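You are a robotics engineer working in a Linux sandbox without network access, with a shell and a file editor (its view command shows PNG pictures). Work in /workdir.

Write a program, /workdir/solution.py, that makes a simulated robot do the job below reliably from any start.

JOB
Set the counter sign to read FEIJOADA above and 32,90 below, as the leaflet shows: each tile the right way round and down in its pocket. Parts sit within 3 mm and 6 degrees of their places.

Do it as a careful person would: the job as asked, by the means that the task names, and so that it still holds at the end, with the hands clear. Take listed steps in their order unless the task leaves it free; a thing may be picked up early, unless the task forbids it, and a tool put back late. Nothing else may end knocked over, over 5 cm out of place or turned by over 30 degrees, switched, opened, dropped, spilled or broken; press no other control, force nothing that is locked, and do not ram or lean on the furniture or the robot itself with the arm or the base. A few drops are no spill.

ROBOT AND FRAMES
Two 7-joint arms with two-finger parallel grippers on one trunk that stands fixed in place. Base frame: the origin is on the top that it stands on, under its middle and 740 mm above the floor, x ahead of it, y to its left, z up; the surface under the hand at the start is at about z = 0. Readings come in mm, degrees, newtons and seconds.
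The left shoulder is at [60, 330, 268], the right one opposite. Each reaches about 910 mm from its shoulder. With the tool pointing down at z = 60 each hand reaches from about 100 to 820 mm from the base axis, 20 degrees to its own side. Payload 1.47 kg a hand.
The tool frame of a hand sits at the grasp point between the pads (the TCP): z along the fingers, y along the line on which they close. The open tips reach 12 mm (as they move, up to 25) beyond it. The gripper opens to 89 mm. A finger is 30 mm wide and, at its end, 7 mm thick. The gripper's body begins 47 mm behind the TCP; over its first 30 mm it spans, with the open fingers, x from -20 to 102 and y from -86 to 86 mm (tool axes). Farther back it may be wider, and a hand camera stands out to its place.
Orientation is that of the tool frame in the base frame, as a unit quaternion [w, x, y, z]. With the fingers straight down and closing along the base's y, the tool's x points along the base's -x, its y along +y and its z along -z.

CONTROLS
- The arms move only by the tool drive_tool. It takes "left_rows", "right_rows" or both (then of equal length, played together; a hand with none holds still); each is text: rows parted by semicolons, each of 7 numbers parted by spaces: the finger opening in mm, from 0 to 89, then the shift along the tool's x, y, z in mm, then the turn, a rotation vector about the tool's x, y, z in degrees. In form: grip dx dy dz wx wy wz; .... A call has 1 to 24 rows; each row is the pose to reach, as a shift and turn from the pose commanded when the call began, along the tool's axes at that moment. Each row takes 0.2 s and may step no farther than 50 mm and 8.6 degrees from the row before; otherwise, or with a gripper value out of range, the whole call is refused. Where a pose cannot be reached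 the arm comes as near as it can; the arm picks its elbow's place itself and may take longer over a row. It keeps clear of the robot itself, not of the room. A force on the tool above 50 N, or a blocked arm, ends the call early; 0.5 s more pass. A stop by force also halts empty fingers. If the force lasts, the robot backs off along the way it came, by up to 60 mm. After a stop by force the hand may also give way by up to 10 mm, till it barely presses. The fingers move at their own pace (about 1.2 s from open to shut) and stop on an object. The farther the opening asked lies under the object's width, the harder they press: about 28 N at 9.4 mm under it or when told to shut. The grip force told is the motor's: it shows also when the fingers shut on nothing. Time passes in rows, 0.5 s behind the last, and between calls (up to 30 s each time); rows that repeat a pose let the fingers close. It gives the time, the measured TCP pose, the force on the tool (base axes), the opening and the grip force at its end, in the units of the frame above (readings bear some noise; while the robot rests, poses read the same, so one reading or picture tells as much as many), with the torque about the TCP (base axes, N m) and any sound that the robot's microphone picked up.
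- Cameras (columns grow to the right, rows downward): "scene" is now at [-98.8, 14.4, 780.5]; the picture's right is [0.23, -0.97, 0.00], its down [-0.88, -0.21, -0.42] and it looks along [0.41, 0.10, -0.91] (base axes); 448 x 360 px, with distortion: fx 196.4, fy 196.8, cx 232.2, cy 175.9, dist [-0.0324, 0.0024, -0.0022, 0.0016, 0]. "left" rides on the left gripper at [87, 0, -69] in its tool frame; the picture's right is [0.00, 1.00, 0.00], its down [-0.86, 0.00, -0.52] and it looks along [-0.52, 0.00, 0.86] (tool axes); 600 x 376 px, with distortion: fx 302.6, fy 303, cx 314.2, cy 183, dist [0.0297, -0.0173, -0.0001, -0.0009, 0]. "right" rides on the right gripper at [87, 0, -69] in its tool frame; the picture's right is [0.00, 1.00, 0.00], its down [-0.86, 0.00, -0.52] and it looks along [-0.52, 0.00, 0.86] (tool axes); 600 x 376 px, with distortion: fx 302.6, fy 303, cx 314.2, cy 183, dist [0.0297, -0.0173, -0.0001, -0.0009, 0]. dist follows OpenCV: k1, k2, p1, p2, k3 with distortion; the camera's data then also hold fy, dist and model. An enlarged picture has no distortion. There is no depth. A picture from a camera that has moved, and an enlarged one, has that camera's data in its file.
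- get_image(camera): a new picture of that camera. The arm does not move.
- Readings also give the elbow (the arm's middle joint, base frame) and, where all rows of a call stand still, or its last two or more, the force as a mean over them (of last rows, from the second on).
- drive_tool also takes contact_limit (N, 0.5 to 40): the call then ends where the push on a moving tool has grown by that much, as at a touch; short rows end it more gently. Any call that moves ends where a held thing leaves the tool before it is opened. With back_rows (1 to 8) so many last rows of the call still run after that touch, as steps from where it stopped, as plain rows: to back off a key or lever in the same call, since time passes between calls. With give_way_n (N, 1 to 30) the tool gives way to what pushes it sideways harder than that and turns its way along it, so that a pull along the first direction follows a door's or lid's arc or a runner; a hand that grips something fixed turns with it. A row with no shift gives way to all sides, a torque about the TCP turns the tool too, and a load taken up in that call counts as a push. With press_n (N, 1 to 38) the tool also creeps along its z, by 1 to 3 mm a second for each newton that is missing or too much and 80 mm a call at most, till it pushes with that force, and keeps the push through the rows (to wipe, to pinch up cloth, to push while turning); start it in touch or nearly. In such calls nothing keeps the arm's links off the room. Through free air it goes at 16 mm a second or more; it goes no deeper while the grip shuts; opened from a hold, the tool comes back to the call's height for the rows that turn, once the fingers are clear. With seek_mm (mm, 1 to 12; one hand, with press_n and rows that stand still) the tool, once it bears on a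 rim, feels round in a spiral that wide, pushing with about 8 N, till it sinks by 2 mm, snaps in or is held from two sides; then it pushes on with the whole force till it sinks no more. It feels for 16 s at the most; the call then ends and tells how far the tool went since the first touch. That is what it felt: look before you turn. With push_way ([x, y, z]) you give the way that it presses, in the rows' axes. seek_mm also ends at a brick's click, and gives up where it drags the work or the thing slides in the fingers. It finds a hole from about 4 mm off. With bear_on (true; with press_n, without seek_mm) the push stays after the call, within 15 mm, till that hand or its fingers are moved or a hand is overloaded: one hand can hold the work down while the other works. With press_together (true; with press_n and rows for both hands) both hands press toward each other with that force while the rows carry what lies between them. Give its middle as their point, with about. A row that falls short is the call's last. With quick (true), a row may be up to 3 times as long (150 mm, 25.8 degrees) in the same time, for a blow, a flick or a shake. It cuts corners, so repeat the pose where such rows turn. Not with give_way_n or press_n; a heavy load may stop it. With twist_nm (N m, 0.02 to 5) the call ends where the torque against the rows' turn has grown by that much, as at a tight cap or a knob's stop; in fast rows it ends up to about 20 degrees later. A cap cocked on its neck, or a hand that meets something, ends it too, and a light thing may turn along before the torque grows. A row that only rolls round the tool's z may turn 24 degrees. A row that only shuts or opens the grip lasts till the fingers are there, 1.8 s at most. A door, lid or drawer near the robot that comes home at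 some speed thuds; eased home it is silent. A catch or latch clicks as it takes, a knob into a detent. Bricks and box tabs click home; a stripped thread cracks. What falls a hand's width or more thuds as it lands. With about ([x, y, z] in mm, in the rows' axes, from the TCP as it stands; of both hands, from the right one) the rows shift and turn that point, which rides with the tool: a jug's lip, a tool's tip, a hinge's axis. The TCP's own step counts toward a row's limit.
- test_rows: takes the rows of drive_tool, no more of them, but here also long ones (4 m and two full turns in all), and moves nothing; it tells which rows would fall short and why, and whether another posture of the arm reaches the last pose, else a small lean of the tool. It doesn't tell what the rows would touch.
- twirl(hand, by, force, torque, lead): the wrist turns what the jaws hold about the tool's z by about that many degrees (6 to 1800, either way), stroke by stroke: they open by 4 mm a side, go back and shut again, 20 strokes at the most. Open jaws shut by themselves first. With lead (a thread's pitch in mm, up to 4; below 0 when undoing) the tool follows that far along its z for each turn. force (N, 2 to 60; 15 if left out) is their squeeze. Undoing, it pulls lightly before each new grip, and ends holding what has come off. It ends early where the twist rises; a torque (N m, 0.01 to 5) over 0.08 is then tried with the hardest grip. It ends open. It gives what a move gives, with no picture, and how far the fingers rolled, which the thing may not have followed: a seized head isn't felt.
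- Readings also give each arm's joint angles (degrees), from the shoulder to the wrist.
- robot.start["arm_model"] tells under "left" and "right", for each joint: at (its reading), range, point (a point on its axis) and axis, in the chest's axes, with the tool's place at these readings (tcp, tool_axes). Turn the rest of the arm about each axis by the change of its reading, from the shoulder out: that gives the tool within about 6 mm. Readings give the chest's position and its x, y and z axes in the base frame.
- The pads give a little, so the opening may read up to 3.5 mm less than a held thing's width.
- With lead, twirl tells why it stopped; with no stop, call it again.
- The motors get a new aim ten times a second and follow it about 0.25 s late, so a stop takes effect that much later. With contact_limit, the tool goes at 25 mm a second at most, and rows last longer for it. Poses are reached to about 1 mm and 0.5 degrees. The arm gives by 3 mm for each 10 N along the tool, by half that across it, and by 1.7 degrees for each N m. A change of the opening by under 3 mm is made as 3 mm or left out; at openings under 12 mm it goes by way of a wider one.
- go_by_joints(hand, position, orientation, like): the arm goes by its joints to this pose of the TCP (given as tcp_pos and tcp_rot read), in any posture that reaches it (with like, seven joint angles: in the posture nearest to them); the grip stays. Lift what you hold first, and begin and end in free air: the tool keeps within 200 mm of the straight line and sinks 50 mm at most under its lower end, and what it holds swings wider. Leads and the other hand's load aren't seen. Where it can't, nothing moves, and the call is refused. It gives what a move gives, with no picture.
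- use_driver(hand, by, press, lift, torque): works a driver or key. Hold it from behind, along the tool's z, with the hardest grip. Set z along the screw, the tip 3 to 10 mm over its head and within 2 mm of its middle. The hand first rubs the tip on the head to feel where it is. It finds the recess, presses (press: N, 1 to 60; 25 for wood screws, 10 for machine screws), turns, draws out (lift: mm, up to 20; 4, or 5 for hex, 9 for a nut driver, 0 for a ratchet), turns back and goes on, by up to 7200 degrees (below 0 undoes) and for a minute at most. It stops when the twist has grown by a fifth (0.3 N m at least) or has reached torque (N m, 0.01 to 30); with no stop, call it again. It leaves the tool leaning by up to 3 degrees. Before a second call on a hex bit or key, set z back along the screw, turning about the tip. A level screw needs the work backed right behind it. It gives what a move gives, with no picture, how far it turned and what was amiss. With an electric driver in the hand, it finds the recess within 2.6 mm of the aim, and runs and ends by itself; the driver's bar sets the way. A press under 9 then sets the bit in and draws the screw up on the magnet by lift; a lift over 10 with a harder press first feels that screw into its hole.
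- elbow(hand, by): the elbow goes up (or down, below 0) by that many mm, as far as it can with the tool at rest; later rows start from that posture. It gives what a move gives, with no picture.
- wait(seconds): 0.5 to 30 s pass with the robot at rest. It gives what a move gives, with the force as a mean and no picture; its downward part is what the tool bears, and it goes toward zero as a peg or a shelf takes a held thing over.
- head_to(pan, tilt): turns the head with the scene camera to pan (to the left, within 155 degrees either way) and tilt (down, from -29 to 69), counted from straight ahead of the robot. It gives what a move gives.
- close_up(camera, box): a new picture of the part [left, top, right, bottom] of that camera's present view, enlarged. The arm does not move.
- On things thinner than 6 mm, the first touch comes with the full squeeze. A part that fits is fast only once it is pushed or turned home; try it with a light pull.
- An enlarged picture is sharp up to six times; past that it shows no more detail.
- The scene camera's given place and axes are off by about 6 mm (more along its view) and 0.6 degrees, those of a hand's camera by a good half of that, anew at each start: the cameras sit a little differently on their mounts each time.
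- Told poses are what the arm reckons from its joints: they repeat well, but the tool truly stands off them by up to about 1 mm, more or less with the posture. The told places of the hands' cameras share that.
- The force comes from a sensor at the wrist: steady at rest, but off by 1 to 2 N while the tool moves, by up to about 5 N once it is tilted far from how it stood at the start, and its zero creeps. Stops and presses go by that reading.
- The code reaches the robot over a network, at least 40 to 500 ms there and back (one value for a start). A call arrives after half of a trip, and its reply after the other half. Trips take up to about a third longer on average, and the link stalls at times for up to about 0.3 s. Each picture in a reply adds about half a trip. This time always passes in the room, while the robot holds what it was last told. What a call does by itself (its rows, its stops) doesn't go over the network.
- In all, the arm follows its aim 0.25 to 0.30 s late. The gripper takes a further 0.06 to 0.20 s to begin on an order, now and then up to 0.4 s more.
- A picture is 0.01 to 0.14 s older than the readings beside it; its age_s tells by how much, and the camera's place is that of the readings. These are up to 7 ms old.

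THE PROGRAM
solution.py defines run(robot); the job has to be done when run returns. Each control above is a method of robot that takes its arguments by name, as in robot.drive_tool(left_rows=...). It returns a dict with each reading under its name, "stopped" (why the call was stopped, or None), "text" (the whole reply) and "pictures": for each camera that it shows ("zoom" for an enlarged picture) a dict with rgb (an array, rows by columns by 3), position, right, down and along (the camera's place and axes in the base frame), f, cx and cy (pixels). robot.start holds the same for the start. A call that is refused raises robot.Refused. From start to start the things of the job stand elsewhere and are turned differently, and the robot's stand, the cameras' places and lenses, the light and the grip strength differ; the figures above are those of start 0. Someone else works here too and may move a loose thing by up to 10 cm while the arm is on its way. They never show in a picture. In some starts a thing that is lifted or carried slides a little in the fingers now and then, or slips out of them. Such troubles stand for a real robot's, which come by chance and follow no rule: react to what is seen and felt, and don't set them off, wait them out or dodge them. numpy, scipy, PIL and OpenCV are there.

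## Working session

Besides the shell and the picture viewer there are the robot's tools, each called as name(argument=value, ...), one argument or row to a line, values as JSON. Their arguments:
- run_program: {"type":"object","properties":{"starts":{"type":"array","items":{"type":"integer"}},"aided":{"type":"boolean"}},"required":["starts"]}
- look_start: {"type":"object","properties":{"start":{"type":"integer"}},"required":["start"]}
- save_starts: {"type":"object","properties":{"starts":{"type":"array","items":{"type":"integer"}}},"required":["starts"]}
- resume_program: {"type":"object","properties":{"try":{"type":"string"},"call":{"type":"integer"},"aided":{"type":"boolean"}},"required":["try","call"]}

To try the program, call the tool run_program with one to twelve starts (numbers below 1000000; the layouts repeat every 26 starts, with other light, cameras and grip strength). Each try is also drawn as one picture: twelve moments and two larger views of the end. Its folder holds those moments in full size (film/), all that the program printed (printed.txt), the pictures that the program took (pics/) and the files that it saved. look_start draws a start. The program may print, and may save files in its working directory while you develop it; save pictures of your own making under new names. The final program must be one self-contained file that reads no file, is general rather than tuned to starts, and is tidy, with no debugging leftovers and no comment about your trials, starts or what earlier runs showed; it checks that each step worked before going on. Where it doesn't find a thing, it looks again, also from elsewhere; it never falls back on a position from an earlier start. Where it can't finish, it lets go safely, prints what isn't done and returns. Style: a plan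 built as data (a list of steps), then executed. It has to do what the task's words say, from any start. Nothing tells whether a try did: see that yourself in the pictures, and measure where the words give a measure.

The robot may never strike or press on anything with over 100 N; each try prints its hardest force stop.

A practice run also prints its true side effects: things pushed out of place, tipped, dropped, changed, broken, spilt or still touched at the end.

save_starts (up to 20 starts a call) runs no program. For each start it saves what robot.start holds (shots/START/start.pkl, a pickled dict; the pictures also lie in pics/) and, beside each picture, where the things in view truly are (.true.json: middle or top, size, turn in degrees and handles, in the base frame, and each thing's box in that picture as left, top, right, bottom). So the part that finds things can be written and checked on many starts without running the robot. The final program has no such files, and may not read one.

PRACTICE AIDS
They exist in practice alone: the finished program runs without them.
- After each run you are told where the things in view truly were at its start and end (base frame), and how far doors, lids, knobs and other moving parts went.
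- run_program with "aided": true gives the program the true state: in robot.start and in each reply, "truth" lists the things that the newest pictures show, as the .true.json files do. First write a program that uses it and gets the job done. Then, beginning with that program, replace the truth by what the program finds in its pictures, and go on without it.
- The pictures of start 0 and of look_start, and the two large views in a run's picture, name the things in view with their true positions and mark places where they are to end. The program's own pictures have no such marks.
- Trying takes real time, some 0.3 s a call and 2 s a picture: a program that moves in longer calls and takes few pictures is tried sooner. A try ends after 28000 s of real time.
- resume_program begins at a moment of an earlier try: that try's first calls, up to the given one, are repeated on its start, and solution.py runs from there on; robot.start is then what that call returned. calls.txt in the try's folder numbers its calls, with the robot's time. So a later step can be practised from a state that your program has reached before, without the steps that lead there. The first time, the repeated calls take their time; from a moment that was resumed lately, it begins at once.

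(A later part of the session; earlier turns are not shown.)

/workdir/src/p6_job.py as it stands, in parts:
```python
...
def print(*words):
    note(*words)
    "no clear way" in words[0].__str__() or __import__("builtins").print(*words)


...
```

run_program(
  starts=[16,22,11,13],
  aided=true,
)

```text
start 16: the program ran to its end; ended at 2587 s after 1472 calls; force stops 0; side effects: none; picture: runs/023_start16/film.png
truly, at the start (base frame, mm): letter f tile middle [408.0, -266.0, 9.0], turned -8.0 degrees; letter e tile middle [295.0, -188.0, 9.0], turned 58.0 degrees; letter i tile middle [418.0, 368.0, 9.0], turned 106.0 degrees; letter j tile middle [321.0, 309.0, 9.0], turned 97.0 degrees; letter o tile middle [441.0, -99.0, 9.0], turned -34.0 degrees; letter a tile middle [261.0, 352.0, 9.0], turned -180.0 degrees; letter d tile middle [458.0, -333.0, 9.0], turned -115.0 degrees; letter a tile middle [279.0, -425.0, 9.0], turned 137.0 degrees; figure three tile middle [157.0, 223.0, 9.0], turned 118.0 degrees; figure two tile middle [257.0, -314.0, 9.0], turned 79.0 degrees; figure nine tile middle [163.0, -224.0, 9.0], turned -106.0 degrees; figure zero tile middle [391.0, 500.0, 9.0], turned -92.0 degrees; sign leaflet middle [597.0, 38.0, 133.0], turned -95.0 degrees; counter sign middle [306.0, 50.0, 36.0], turned -90.0 degrees; letter r tile middle [420.0, 300.0, 9.0], turned -93.0 degrees
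truly, at the end (base frame, mm): letter f tile middle [402.0, -137.0, 21.0], turned -62.0 degrees; letter e tile middle [326.0, 149.0, 56.0], turned -90.0 degrees; letter i tile middle [327.0, 110.0, 57.0], turned -90.0 degrees; letter j tile middle [327.0, 70.0, 57.0], turned -90.0 degrees; letter o tile middle [326.0, 30.0, 56.0], turned 90.0 degrees; letter a tile middle [326.0, -10.0, 56.0], turned -90.0 degrees; letter d tile middle [419.0, -337.0, 21.0], turned -109.0 degrees; letter a tile middle [182.0, -126.0, 9.0], turned -73.0 degrees; figure three tile middle [450.0, -230.0, 9.0], turned 135.0 degrees; figure two tile middle [257.0, 50.0, 38.0], turned -90.0 degrees; figure nine tile middle [257.0, -6.0, 38.0], turned -90.0 degrees; figure zero tile middle [258.0, -46.0, 38.0], turned 90.0 degrees
of the fingers
set the A: the A slipped out of the fingers
set the A: the A slipped out of the fingers
set the D: the D slipped out of the fingers
set the D: the D slipped out of the fingers
set the D: the tile was not where it had been seen
set the D: the tile was not where it had been seen
set the D: the tile was not where it had been seen
set the D: the tile was not where it had been seen
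set the D: the tile was not where it had been seen
set the D: the tile was not where it had been seen
set the D: the tile was not where it had been seen
set the D: the tile was not where it had been seen
set the D: the tile was not where it had been seen
set the D: the tile was not where it had been seen
set the D: the tile was not where it had been seen
set the D: the tile was not where it had been seen
set the D: the tile was not where it had been seen
set the D: the tile was not where it had been seen
set the D: the tile was not where it had been seen
set the D: the tile was not where it had been seen
set the D: the tile was not where it had been seen
set the D: the tile was not where it had been seen
set the A: the A is out of reach
set the 3: the 3 slipped out of the fingers
set the 3: the tile was not where it had been seen
set the 3: the tile was not where it had been seen
set the 3: the tile was not where it had been seen
set the 3: the 3 slipped out of the fingers
set the 3: LOST
set the 2: the 2 slipped out of the fingers
set the 2: the 2 slipped out of the fingers
set the 2: the tile does not lie well in the fingers
set the 9: the 9 slipped out of the fingers
set the 9: the tile was not where it had been seen
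set the 9: the tile was not where it had been seen
set the 9: the tile was not where it had been seen
set the 9: the tile was not where it had been seen
set the 9: the tile was not where it had been seen
set the 9: the tile was not where it had been seen
set the 9: the 9 slipped out of the fingers
set the 0: the 0 slipped out of the fingers
set the 0: the tile needs another grasp
set the 0: the 0 slipped out of the fingers
set the 0: the tile was not where it had been seen
set the 0: the tile was not where it had been seen
set the 0: the tile was not where it had been seen
set the 0: the tile was not where it had been seen
set the 0: the tile was not where it had been seen
set the 0: the tile was not where it had been seen
set the 0: the tile was not where it had been seen
set the 0: the tile was not where it had been seen
Not done: F, D, A, 3 not set.

start 22: the program ran to its end; ended at 2528 s after 1340 calls; force stops 0; side effects: none; picture: runs/023_start22/film.png
truly, at the start (base frame, mm): letter f tile middle [429.0, -31.0, 9.0], turned 68.0 degrees; letter e tile middle [205.0, -77.0, 9.0], turned -17.0 degrees; letter i tile middle [415.0, 606.0, 9.0], turned -48.0 degrees; letter j tile middle [256.0, 496.0, 9.0], turned 159.0 degrees; letter o tile middle [335.0, -8.0, 9.0], turned -162.0 degrees; letter d tile middle [344.0, -280.0, 9.0], turned -8.0 degrees; letter a tile middle [208.0, -217.0, 9.0], turned -58.0 degrees; figure two tile middle [458.0, -93.0, 9.0], turned 83.0 degrees; figure nine tile middle [285.0, -84.0, 9.0], turned -85.0 degrees; figure zero tile middle [347.0, 712.0, 9.0], turned -165.0 degrees; counter sign middle [306.0, 250.0, 36.0], turned -90.0 degrees; sign leaflet middle [576.0, 237.0, 133.0],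 turned -91.0 degrees; letter r tile middle [420.0, 500.0, 9.0], turned -93.0 degrees
truly, at the end (base frame, mm): letter f tile middle [327.0, 390.0, 57.0], turned -90.0 degrees; letter e tile middle [326.0, 350.0, 56.0], turned -90.0 degrees; letter i tile middle [326.0, 310.0, 56.0], turned -90.0 degrees; letter j tile middle [327.0, 270.0, 57.0], turned -90.0 degrees; letter o tile middle [327.0, 230.0, 57.0], turned 90.0 degrees; letter a tile middle [326.0, 190.0, 57.0], turned -91.0 degrees; letter d tile middle [326.0, 150.0, 56.0], turned -90.0 degrees; letter a tile middle [412.0, -51.0, 9.0], turned 160.0 degrees; figure three tile middle [257.0, 290.0, 38.0], turned -90.0 degrees; figure two tile middle [530.0, -109.0, 21.0], turned -90.0 degrees; figure nine tile middle [257.0, 194.0, 38.0], turned -90.0 degrees
set the F: the F slipped out of the fingers
set the F: the F slipped out of the fingers
set the E: the E slipped out of the fingers
set the E: the E slipped out of the fingers
set the I: the I slipped out of the fingers
set the I: the I slipped out of the fingers
set the I: the tile was not where it had been seen
set the I: the tile does not lie well in the fingers
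set the J: the J slipped out of the fingers
set the J: the J slipped out of the fingers
set the O: the O slipped out of the fingers
set the O: the tile needs another grasp
set the O: the O slipped out of the fingers
set the A: the A slipped out of the fingers
set the A: the A slipped out of the fingers
set the D: the D slipped out of the fingers
set the D: the tile was not where it had been seen
set the D: the D slipped out of the fingers
set the A: the tile was not where it had been seen
set the A: the A slipped out of the fingers
set the A: the A is out of reach
set the 3: the 3 slipped out of the fingers
set the 3: the 3 slipped out of the fingers
set the 2: the 2 slipped out of the fingers
set the 2: the tile was not where it had been seen
set the 2: the tile was not where it had been seen
set the 2: the tile was not where it had been seen
set the 2: the tile was not where it had been seen
set the 2: the tile was not where it had been seen
set the 2: the tile was not where it had been seen
set the 2: the tile was not where it had been seen
set the 2: the tile was not where it had been seen
set the 2: the tile was not where it had been seen
set the 2: the tile was not where it had been seen
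set the 2: the tile was not where it had been seen
set the 2: the tile was not where it had been seen
set the 2: the tile was not where it had been seen
set the 2: the tile was not where it had been seen
set the 2: the tile was not where it had been seen
set the 2: the tile was not where it had been seen
set the 9: the 9 slipped out of the fingers
set the 9: the 9 slipped out of the fingers
set the 0: the tile was not where it had been seen
set the 0: the tile was not where it had been seen
set the 0: the tile was not where it had been seen
set the 0: the tile was not where it had been seen
set the 0: the tile was not where it had been seen
set the 0: the tile was not where it had been seen
set the 0: the tile was not where it had been seen
set the 0: the tile was not where it had been seen
set the 0: LOST
Not done: A, 2, 0 not set.

start 11: the program ran to its end; ended at 2958 s after 1546 calls; force stops 0; side effects: none; picture: runs/023_start11/film.png
truly, at the start (base frame, mm): letter f tile middle [444.0, -129.0, 9.0], turned -78.0 degrees; letter e tile middle [210.0, -71.0, 9.0], turned -1.0 degrees; letter i tile middle [570.0, 481.0, 9.0], turned -26.0 degrees; letter j tile middle [351.0, 413.0, 9.0], turned -78.0 degrees; letter o tile middle [286.0, -96.0, 9.0], turned -176.0 degrees; letter d tile middle [346.0, -224.0, 9.0], turned 90.0 degrees; letter a tile middle [179.0, -295.0, 9.0], turned -135.0 degrees; figure three tile middle [231.0, 380.0, 9.0], turned -147.0 degrees; figure two tile middle [352.0, -123.0, 9.0], turned -85.0 degrees; figure nine tile middle [202.0, -187.0, 9.0], turned -15.0 degrees; figure zero tile middle [237.0, 497.0, 9.0], turned 94.0 degrees; counter sign middle [306.0, 150.0, 36.0], turned -90.0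 degrees; sign leaflet middle [607.0, 130.0, 133.0], turned -96.0 degrees; letter r tile middle [420.0, 400.0, 9.0], turned -93.0 degrees
truly, at the end (base frame, mm): letter f tile middle [494.0, -167.0, 16.0], turned 1.0 degrees; letter e tile middle [326.0, 250.0, 57.0], turned -90.0 degrees; letter i tile middle [130.0, 143.0, 9.0], turned 170.0 degrees; letter j tile middle [326.0, 169.0, 56.0], turned -90.0 degrees; letter o tile middle [326.0, 130.0, 56.0], turned -90.0 degrees; letter a tile middle [245.0, 46.0, 40.0], turned 118.0 degrees; letter d tile middle [326.0, 50.0, 56.0], turned -90.0 degrees; letter a tile middle [326.0, 90.0, 56.0], turned -90.0 degrees; figure three tile middle [194.0, 215.0, 20.0], turned 101.0 degrees; figure two tile middle [331.0, -130.0, 21.0], turned 90.0 degrees; figure nine tile middle [257.0, 94.0, 38.0], turned -90.0 degrees; figure zero tile middle [129.0, 30.0, 9.0], turned -45.0 degrees
een
set the I: the tile was not where it had been seen
set the I: the tile was not where it had been seen
set the I: the tile was not where it had been seen
set the I: the tile was not where it had been seen
set the I: the tile was not where it had been seen
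set the I: something lies where the tile was to go
set the I: something lies where the tile was to go
set the I: something lies where the tile was to go
set the I: something lies where the tile was to go
set the I: something lies where the tile was to go
set the I: something lies where the tile was to go
set the I: list.remove(x): x not in list
set the J: the J slipped out of the fingers
set the J: the tile was not where it had been seen
set the J: the tile was not where it had been seen
set the J: the tile was not where it had been seen
set the J: the tile was not where it had been seen
set the J: the tile was not where it had been seen
set the J: the J slipped out of the fingers
set the O: the O slipped out of the fingers
set the O: the O slipped out of the fingers
set the O: something lies where the tile was to go
set the A: the A slipped out of the fingers
set the A: the A slipped out of the fingers
set the D: the D slipped out of the fingers
set the D: the D slipped out of the fingers
set the A: the A is out of reach
set the 3: the 3 slipped out of the fingers
set the 3: LOST
set the 2: the 2 slipped out of the fingers
set the 2: the 2 slipped out of the fingers
set the 2: the tile was not where it had been seen
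set the 2: the tile was not where it had been seen
set the 2: the tile was not where it had been seen
set the 2: the tile was not where it had been seen
set the 2: the tile was not where it had been seen
set the 2: LOST
set the 9: the 9 slipped out of the fingers
set the 9: the 9 slipped out of the fingers
set the 0: the 0 slipped out of the fingers
set the 0: the 0 slipped out of the fingers
set the 0: the tile did not go down into its pocket
set the 0: the tile did not go down into its pocket
set the 0: the tile did not go down into its pocket
set the 0: the tile did not go down into its pocket
set the 0: the tile did not go down into its pocket
set the 0: the tile did not go down into its pocket
set the 0: the tile did not go down into its pocket
set the 0: the tile did not go down into its pocket
set the 0: the tile did not go down into its pocket
set the 0: the tile did not go down into its pocket
set the 0: the tile did not go down into its pocket
Not done: F, I, A, 3, 2, 0 not set.

start 13: the program ran to its end; ended at 2831 s after 1499 calls; force stops 0; side effects: none; picture: runs/023_start13/film.png
truly, at the start (base frame, mm): letter f tile middle [492.0, -315.0, 9.0], turned 164.0 degrees; letter e tile middle [237.0, -195.0, 9.0], turned 79.0 degrees; letter i tile middle [556.0, 312.0, 9.0], turned 50.0 degrees; letter j tile middle [278.0, 281.0, 9.0], turned -30.0 degrees; letter o tile middle [367.0, -205.0, 9.0], turned 118.0 degrees; letter a tile middle [194.0, 329.0, 9.0], turned -1.0 degrees; letter d tile middle [350.0, -446.0, 9.0], turned 117.0 degrees; letter a tile middle [278.0, -348.0, 9.0], turned -85.0 degrees; figure three tile middle [97.0, 157.0, 9.0], turned 38.0 degrees; figure two tile middle [401.0, -287.0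, 9.0], turned -12.0 degrees; figure nine tile middle [173.0, -311.0, 9.0], turned 157.0 degrees; figure zero tile middle [397.0, 443.0, 9.0], turned -80.0 degrees; counter sign middle [306.0, 50.0, 36.0], turned -90.0 degrees; sign leaflet middle [569.0, -2.0, 133.0], turned -84.0 degrees
truly, at the end (base frame, mm): letter f tile middle [431.0, 37.0, 9.0], turned 178.0 degrees; letter e tile middle [326.0, 150.0, 56.0], turned -90.0 degrees; letter i tile middle [327.0, 110.0, 57.0], turned -90.0 degrees; letter j tile middle [331.0, 529.0, 9.0], turned -135.0 degrees; letter o tile middle [327.0, 30.0, 57.0], turned -90.0 degrees; letter a tile middle [326.0, -11.0, 56.0], turned -90.0 degrees; letter d tile middle [326.0, -50.0, 56.0], turned -90.0 degrees; letter a tile middle [290.0, -181.0, 9.0], turned -165.0 degrees; figure three tile middle [257.0, 90.0, 38.0], turned -90.0 degrees; figure two tile middle [372.0, -269.0, 21.0], turned 90.0 degrees; figure nine tile middle [257.0, -6.0, 38.0], turned -90.0 degrees; figure zero tile middle [131.0, 50.0, 21.0], turned 0.0 degrees
 where it had been seen
set the J: the tile was not where it had been seen
set the J: the tile was not where it had been seen
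set the J: the tile was not where it had been seen
set the J: the tile was not where it had been seen
set the O: the O slipped out of the fingers
set the O: the O slipped out of the fingers
set the A: the A slipped out of the fingers
set the A: the A slipped out of the fingers
set the D: the D slipped out of the fingers
set the D: the D slipped out of the fingers
set the D: the tile was not where it had been seen
set the D: the tile was not where it had been seen
set the D: the tile was not where it had been seen
set the D: the tile was not where it had been seen
set the D: the tile was not where it had been seen
set the D: the tile was not where it had been seen
set the D: the tile was not where it had been seen
set the D: the tile was not where it had been seen
set the D: the tile was not where it had been seen
set the D: the D slipped out of the fingers
set the A: the A slipped out of the fingers
set the A: the A slipped out of the fingers
set the A: the A is out of reach
set the 3: the 3 slipped out of the fingers
set the 3: the 3 slipped out of the fingers
set the 2: the 2 slipped out of the fingers
set the 2: the tile was not where it had been seen
set the 2: the tile was not where it had been seen
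set the 2: the tile was not where it had been seen
set the 2: the tile was not where it had been seen
set the 2: the tile was not where it had been seen
set the 2: the tile was not where it had been seen
set the 2: LOST
set the 9: the 9 slipped out of the fingers
set the 9: the 9 slipped out of the fingers
set the 0: the 0 slipped out of the fingers
set the 0: the tile was not where it had been seen
set the 0: the tile was not where it had been seen
set the 0: the tile was not where it had been seen
set the 0: the tile was not where it had been seen
set the 0: the tile was not where it had been seen
set the 0: the tile was not where it had been seen
set the 0: the tile was not where it had been seen
set the 0: the tile was not where it had been seen
set the 0: the tile was not where it had been seen
set the 0: the tile was not where it had been seen
set the 0: the tile was not where it had been seen
set the 0: the tile was not where it had been seen
set the 0: the tile was not where it had been seen
set the 0: the tile was not where it had been seen
set the 0: the tile was not where it had been seen
Not done: F, J, A, 2, 0 not set.
```

```bash
cd /workdir; sed -i 's/    "no clear way" in words\[0\].__str__() or __import__("builtins").print(\*words)/    str(words[0]).startswith(("Not done", "All")) and __import__("builtins").print(*words)/' src/p6_job.py; cat > showlog.py <<'E'
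import sys,glob,re
r,pat,before,after=sys.argv[1],sys.argv[2],int(sys.argv[3]),int(sys.argv[4]); nth=int(sys.argv[5]) if len(sys.argv)>5 else 0
F=sorted(glob.glob(f'runs/{r}/pics/*.png'),key=lambda f:int(f.split('/')[-1].split('_')[0]))[3:]; n=-1; out=[]
for l in open(f'runs/{r}/log.txt'):
    if l.startswith('   pic'): n+=1; l='   pic '+F[n].split('/')[-1]+'\n'
    l=re.sub(r', \[32.0, 42.0, 18.0\]','',l).replace('.0,',',').replace('.0)',')').replace('.0]',']')
    l=re.sub(r'\[[ \d.-]{25,}\]$','',l.rstrip())
    if l.startswith(('   seated','   SLIP','   down','   sign ')) and len(sys.argv)<7: continue
    out.append(l[:170])
i=[k for k,l in enumerate(out) if re.search(pat,l)][nth]
print('\n'.join(out[max(i-before,0):i+after]))
E
python3 showlog.py 023_start16 "DROP F" 0 60 1
```

```text
Traceback (most recent call last):
  File "/workdir/showlog.py", line 10, in <module>
    i=[k for k,l in enumerate(out) if re.search(pat,l)][nth]
      ~~~~~~~~~~~~~~~~~~~~~~~~~~~~~~~~~~~~~~~~~~~~~~~~~^^^^^
IndexError: list index out of range
```

```bash
cd /workdir; python3 showlog.py 023_start16 "DROP F" 0 50 0
```

```text
   DROP F [417. -33. 228.] speed 222 tilt 8
set the F: the F slipped out of the fingers
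   pic 067_left.png
   search F [360. -10.  80.] 1067 True
   TRUE F [([411, -137, 21], -84, 90)]
   pic 071_left.png
   search F [ 330. -160.   18.] 937 True
   saw [('O', 441, -99, 18, 1)]
   TRUE F [([411, -137, 21], -84, 90)]
   pic 075_left.png
   search F [330. 200.  80.] 873 True
   saw [('3', 156, 223, 18, 1), ('P', 249, 460, 18, 1), ('A', 260, 352, 18, 1), ('5', 335, 380, 18, 1), ('0', 391, 501, 18, 1), ('I', 418, 369, 18, 1)]
   TRUE F [([411, -137, 21], -84, 90)]
   pic 083_left.png
   search F [ 390. -340.   18.] 779 True
   TRUE F [([411, -137, 21], -84, 90)]
   pic 090_left.png
   search F [510. 290.  18.] 676 True
   TRUE F [([411, -137, 21], -84, 90)]
   pic 094_left.png
   search F [ 210. -310.   18.] 608 True
   saw [('2', 257, -314, 18, 1)]
   TRUE F [([411, -137, 21], -84, 90)]
   pic 097_left.png
   search F [ 600. -310.   18.] 556 True
   TRUE F [([411, -137, 21], -84, 90)]
   search F [720. -10.  18.] 492 False
   pic 102_left.png
   search F [ 30. 170.  18.] 487 True
   TRUE F [([411, -137, 21], -84, 90)]
   pic 108_left.png
   search F [600. 290.  18.] 450 True
   TRUE F [([411, -137, 21], -84, 90)]
   pic 114_left.png
   search F [ 480. -340.   18.] 424 True
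   saw [('F', 411, -137, 42, 0)]
   TRUE F [([411, -137, 21], -84, 90)]
   pic 119_left.png
  take F left [ 411. -137.   42.] cost 58 18.0 0 
   pic 127_left.png
set the F: the tile was not where it had been seen
   pic 131_left.png
   search F [ 390. -160.   18.] 1067 True
   saw [('F', 411, -137, 42, 0)]
   TRUE F [([411, -137, 21], -84, 90)]
   pic 137_left.png
  take F right [ 411. -137.   42.] cost 58 18.0 0 
   pic 147_right.png
set the F: the tile was not where it had been seen
   pic 152_right.png
```

```bash
cd /workdir; cat > t_fail.py <<'E'
import sys,glob,re,os
out=[]
for r in sys.argv[2:]:
    F=sorted(glob.glob(f'runs/{r}/pics/*.png'),key=lambda f:int(f.split('/')[-1].split('_')[0]))[3:]; n=-1; last=None; cnt={}
    for l in open(f'runs/{r}/log.txt'):
        if l.startswith('   pic'): n+=1
        if l.startswith('  take'): last=l.strip()[:48]
        if 'not where it had' in l:
            k=(last[5],last.split(']')[0][-4:]); cnt[k]=cnt.get(k,0)+1
            if cnt[k]<=int(sys.argv[1]): out.append((F[n],last))
import cv2,numpy as np
ims=[]
for f,t in out:
    im=cv2.resize(cv2.imread(f)[:300,100:530],(344,240)); cv2.putText(im,f[14:16]+' '+f.split('/')[-1][:-4],(3,12),0,.45,(0,255,0),1);cv2.putText(im,t[5:],(3,26),0,.42,(0,255,0),1); ims.append(im)
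while len(ims)%4: ims.append(ims[0]*0)
print(len(out)); ims=ims[:24]
cv2.imwrite('view/a.png',np.vstack([np.hstack(ims[i:i+4]) for i in range(0,len(ims),4)]))
E
python3 t_fail.py 1 023_start16 023_start22 023_start13
```

```text
20
```

View /workdir/view/a.png

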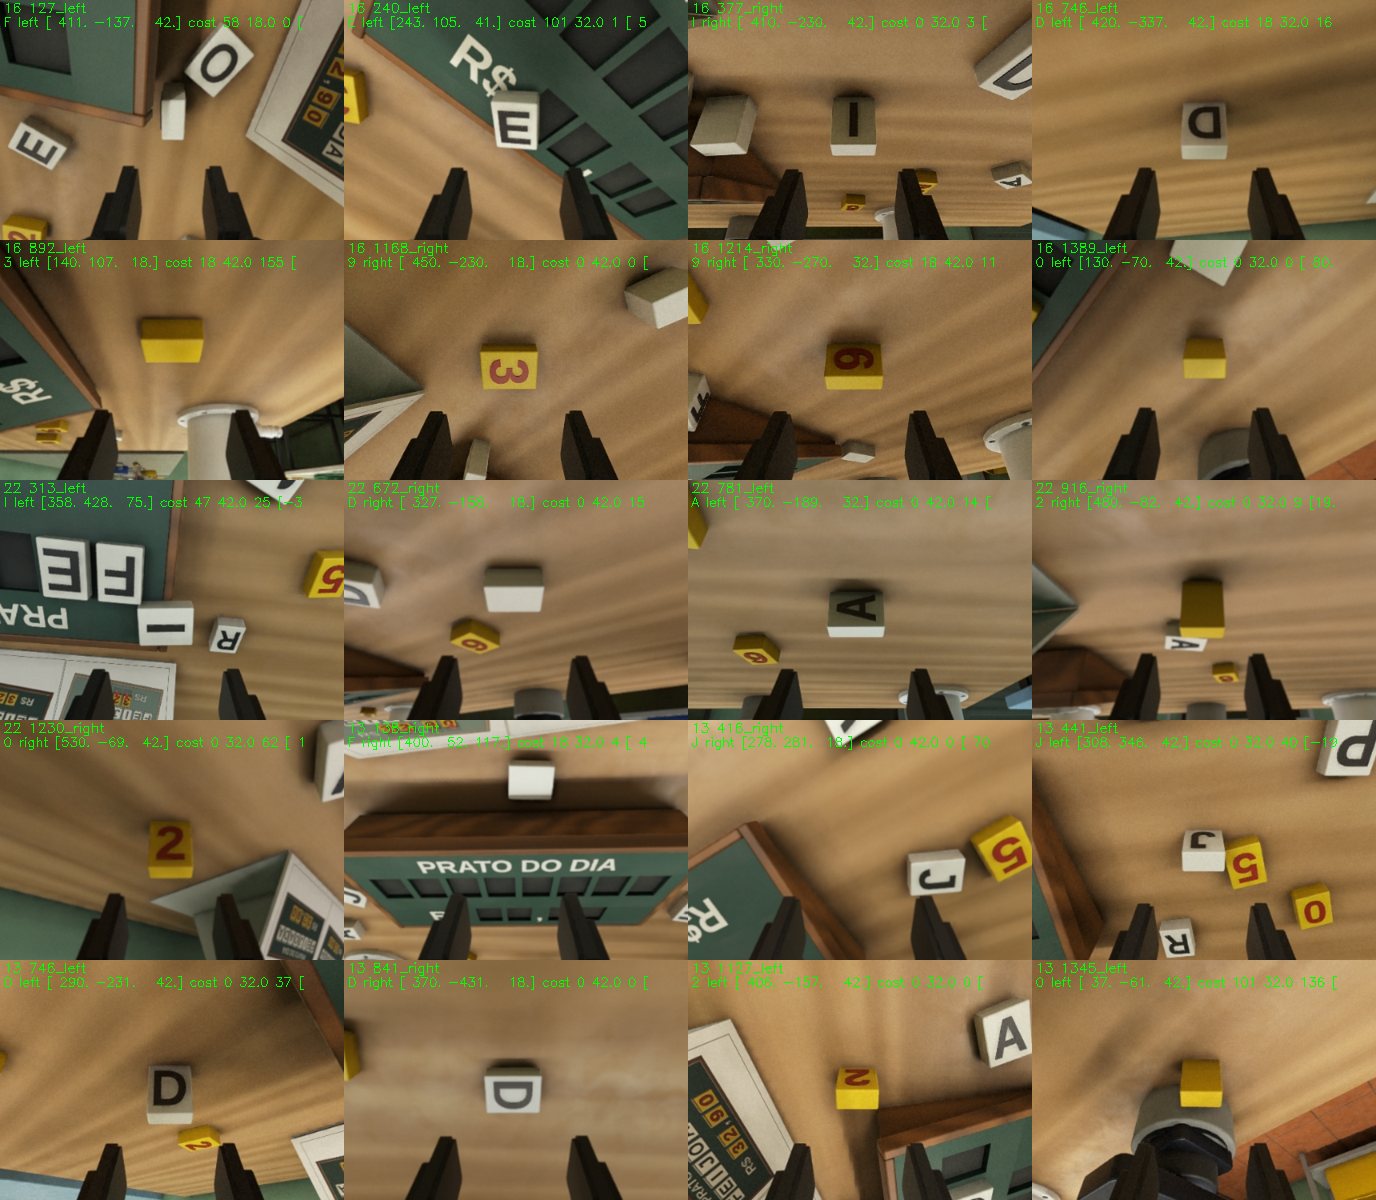

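```bash
cd /workdir; for r in 16 22 11 13; do echo "=== $r"; python3 showlog.py 023_start$r "A is out of reach" 9 1 0; done; echo; python3 showlog.py 023_start11 "something lies" 8 14 0;  python3 showlog.py 023_start11 "list.remove" 6 14 0
```

```text
=== 16
   pic 848_right.png
set the D: the tile was not where it had been seen
  take D right [ 420. -337.   42.] cost 30 18.0 0 
   pic 853_right.png
set the D: the tile was not where it had been seen
  take D right [ 419. -337.   42.] cost 0 32.0 3 
   pic 858_right.png
set the D: the tile was not where it had been seen
   pic 864_right.png
set the A: the A is out of reach
=== 22
   in False 
  insert 14 
   DROP A [359.  -6. 137.] speed 66 tilt 9
set the A: the A slipped out of the fingers
   pic 824_right.png
   search A [330.  11.  18.] 1113 True
   saw [('A', 324, 191, 66, 1), ('D', 325, 150, 66, 1)]
   TRUE A [([326, 190, 57], -91, 15), ([412, -51, 9], 160, 0)]
   pic 829_right.png
set the A: the A is out of reach
=== 11
   in False 
  insert 14 
   pic 1067_right.png
   held D [ 0.98  0.12  0.7  -0.04 -0.09  0.04] [0.94 0.94] -1.0
   pic 1078_right.png
   pic 1081_right.png
   search A [360. 210.  80.] 856 True
   saw [('E', 324, 249, 66, 1), ('J', 325, 169, 66, 1), ('O', 325, 129, 66, 1), ('A', 325, 88, 66, 1), ('D', 325, 49, 66, 1)]
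   pic 1086_right.png
set the A: the A is out of reach
=== 13
   saw [('A', 253, -242, 18, 1), ('I', 323, 110, 66, 1), ('O', 323, 30, 66, 1), ('A', 322, -11, 66, 1), ('D', 323, -50, 66, 1)]
   TRUE A [([326, -11, 56], -90, 15), ([253, -241, 9], 167, 0)]
  take A left [ 253. -242.   18.] cost 0 42.0 0 
   pic 1029_left.png
   in False 
  insert 14 
   DROP A [ 291. -150.  141.] speed 52 tilt 10
set the A: the A slipped out of the fingers
   pic 1041_left.png
set the A: the A is out of reach

   TRUE I [([432, -128, 16], 180, 90)]
  take I right [ 432. -128.   32.] cost 0 42.0 0 
   pic 600_right.png
   in False 
  lay [ 484. -163.   16.] 
   pic 611_right.png
   held I [ -3.15   0.    16.01  -0.   -36.    -0.  ] [-0.1   0.08] 0.0
   in True 
set the I: something lies where the tile was to go
  lay [ 490. -179.   16.] 
   pic 619_right.png
   held I [ 15.27  -0.   -15.84  -0.   -12.65  -0.  ] [-0.09  0.46] 0.0
   in True 
set the I: something lies where the tile was to go
  lay [ 496. -176.   16.] 
   pic 626_right.png
   held I [ 1.347e+01  0.000e+00 -1.913e+01 -2.000e-02  2.873e+01 -3.000e-02] [-0.1   0.43] 0.0
   in True 
set the I: something lies where the tile was to go
  lay [ 499. -210.   16.] 
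   pic 633_right.png
   held I [-15.81   0.    11.67   0.   -30.    -0.  ] [-0.13  0.42] 0.0
   held I [-10.08   0.    13.83   0.   -12.    -0.  ] [-0.02  0.05] 0.0
   in False 
  take I right [ 490. -210.   32.] cost 0 42.0 55 
   pic 665_right.png
   saw [('I', 493, -169, 32, 0)]
   in False 
set the I: list.remove(x): x not in list
Traceback (most recent call last):
  File "solution.py", line 1788, in carry_out
    if self.action(*self.arguments):
       ~~~~~~~~~~~^^^^^^^^^^^^^^^^^
  File "solution.py", line 1734, in set_tile
    self.fetch(pocket)
    ~~~~~~~~~~^^^^^^^^
  File "solution.py", line 1539, in fetch
    return self.take(tile, pocket, reach)
           ~~~~~~~~~^^^^^^^^^^^^^^^^^^^^^
  File "solution.py", line 1567, in take
    self.scene.tiles.remove(tile)
    ~~~~~~~~~~~~~~~~~~~~~~~^^^^^^
```

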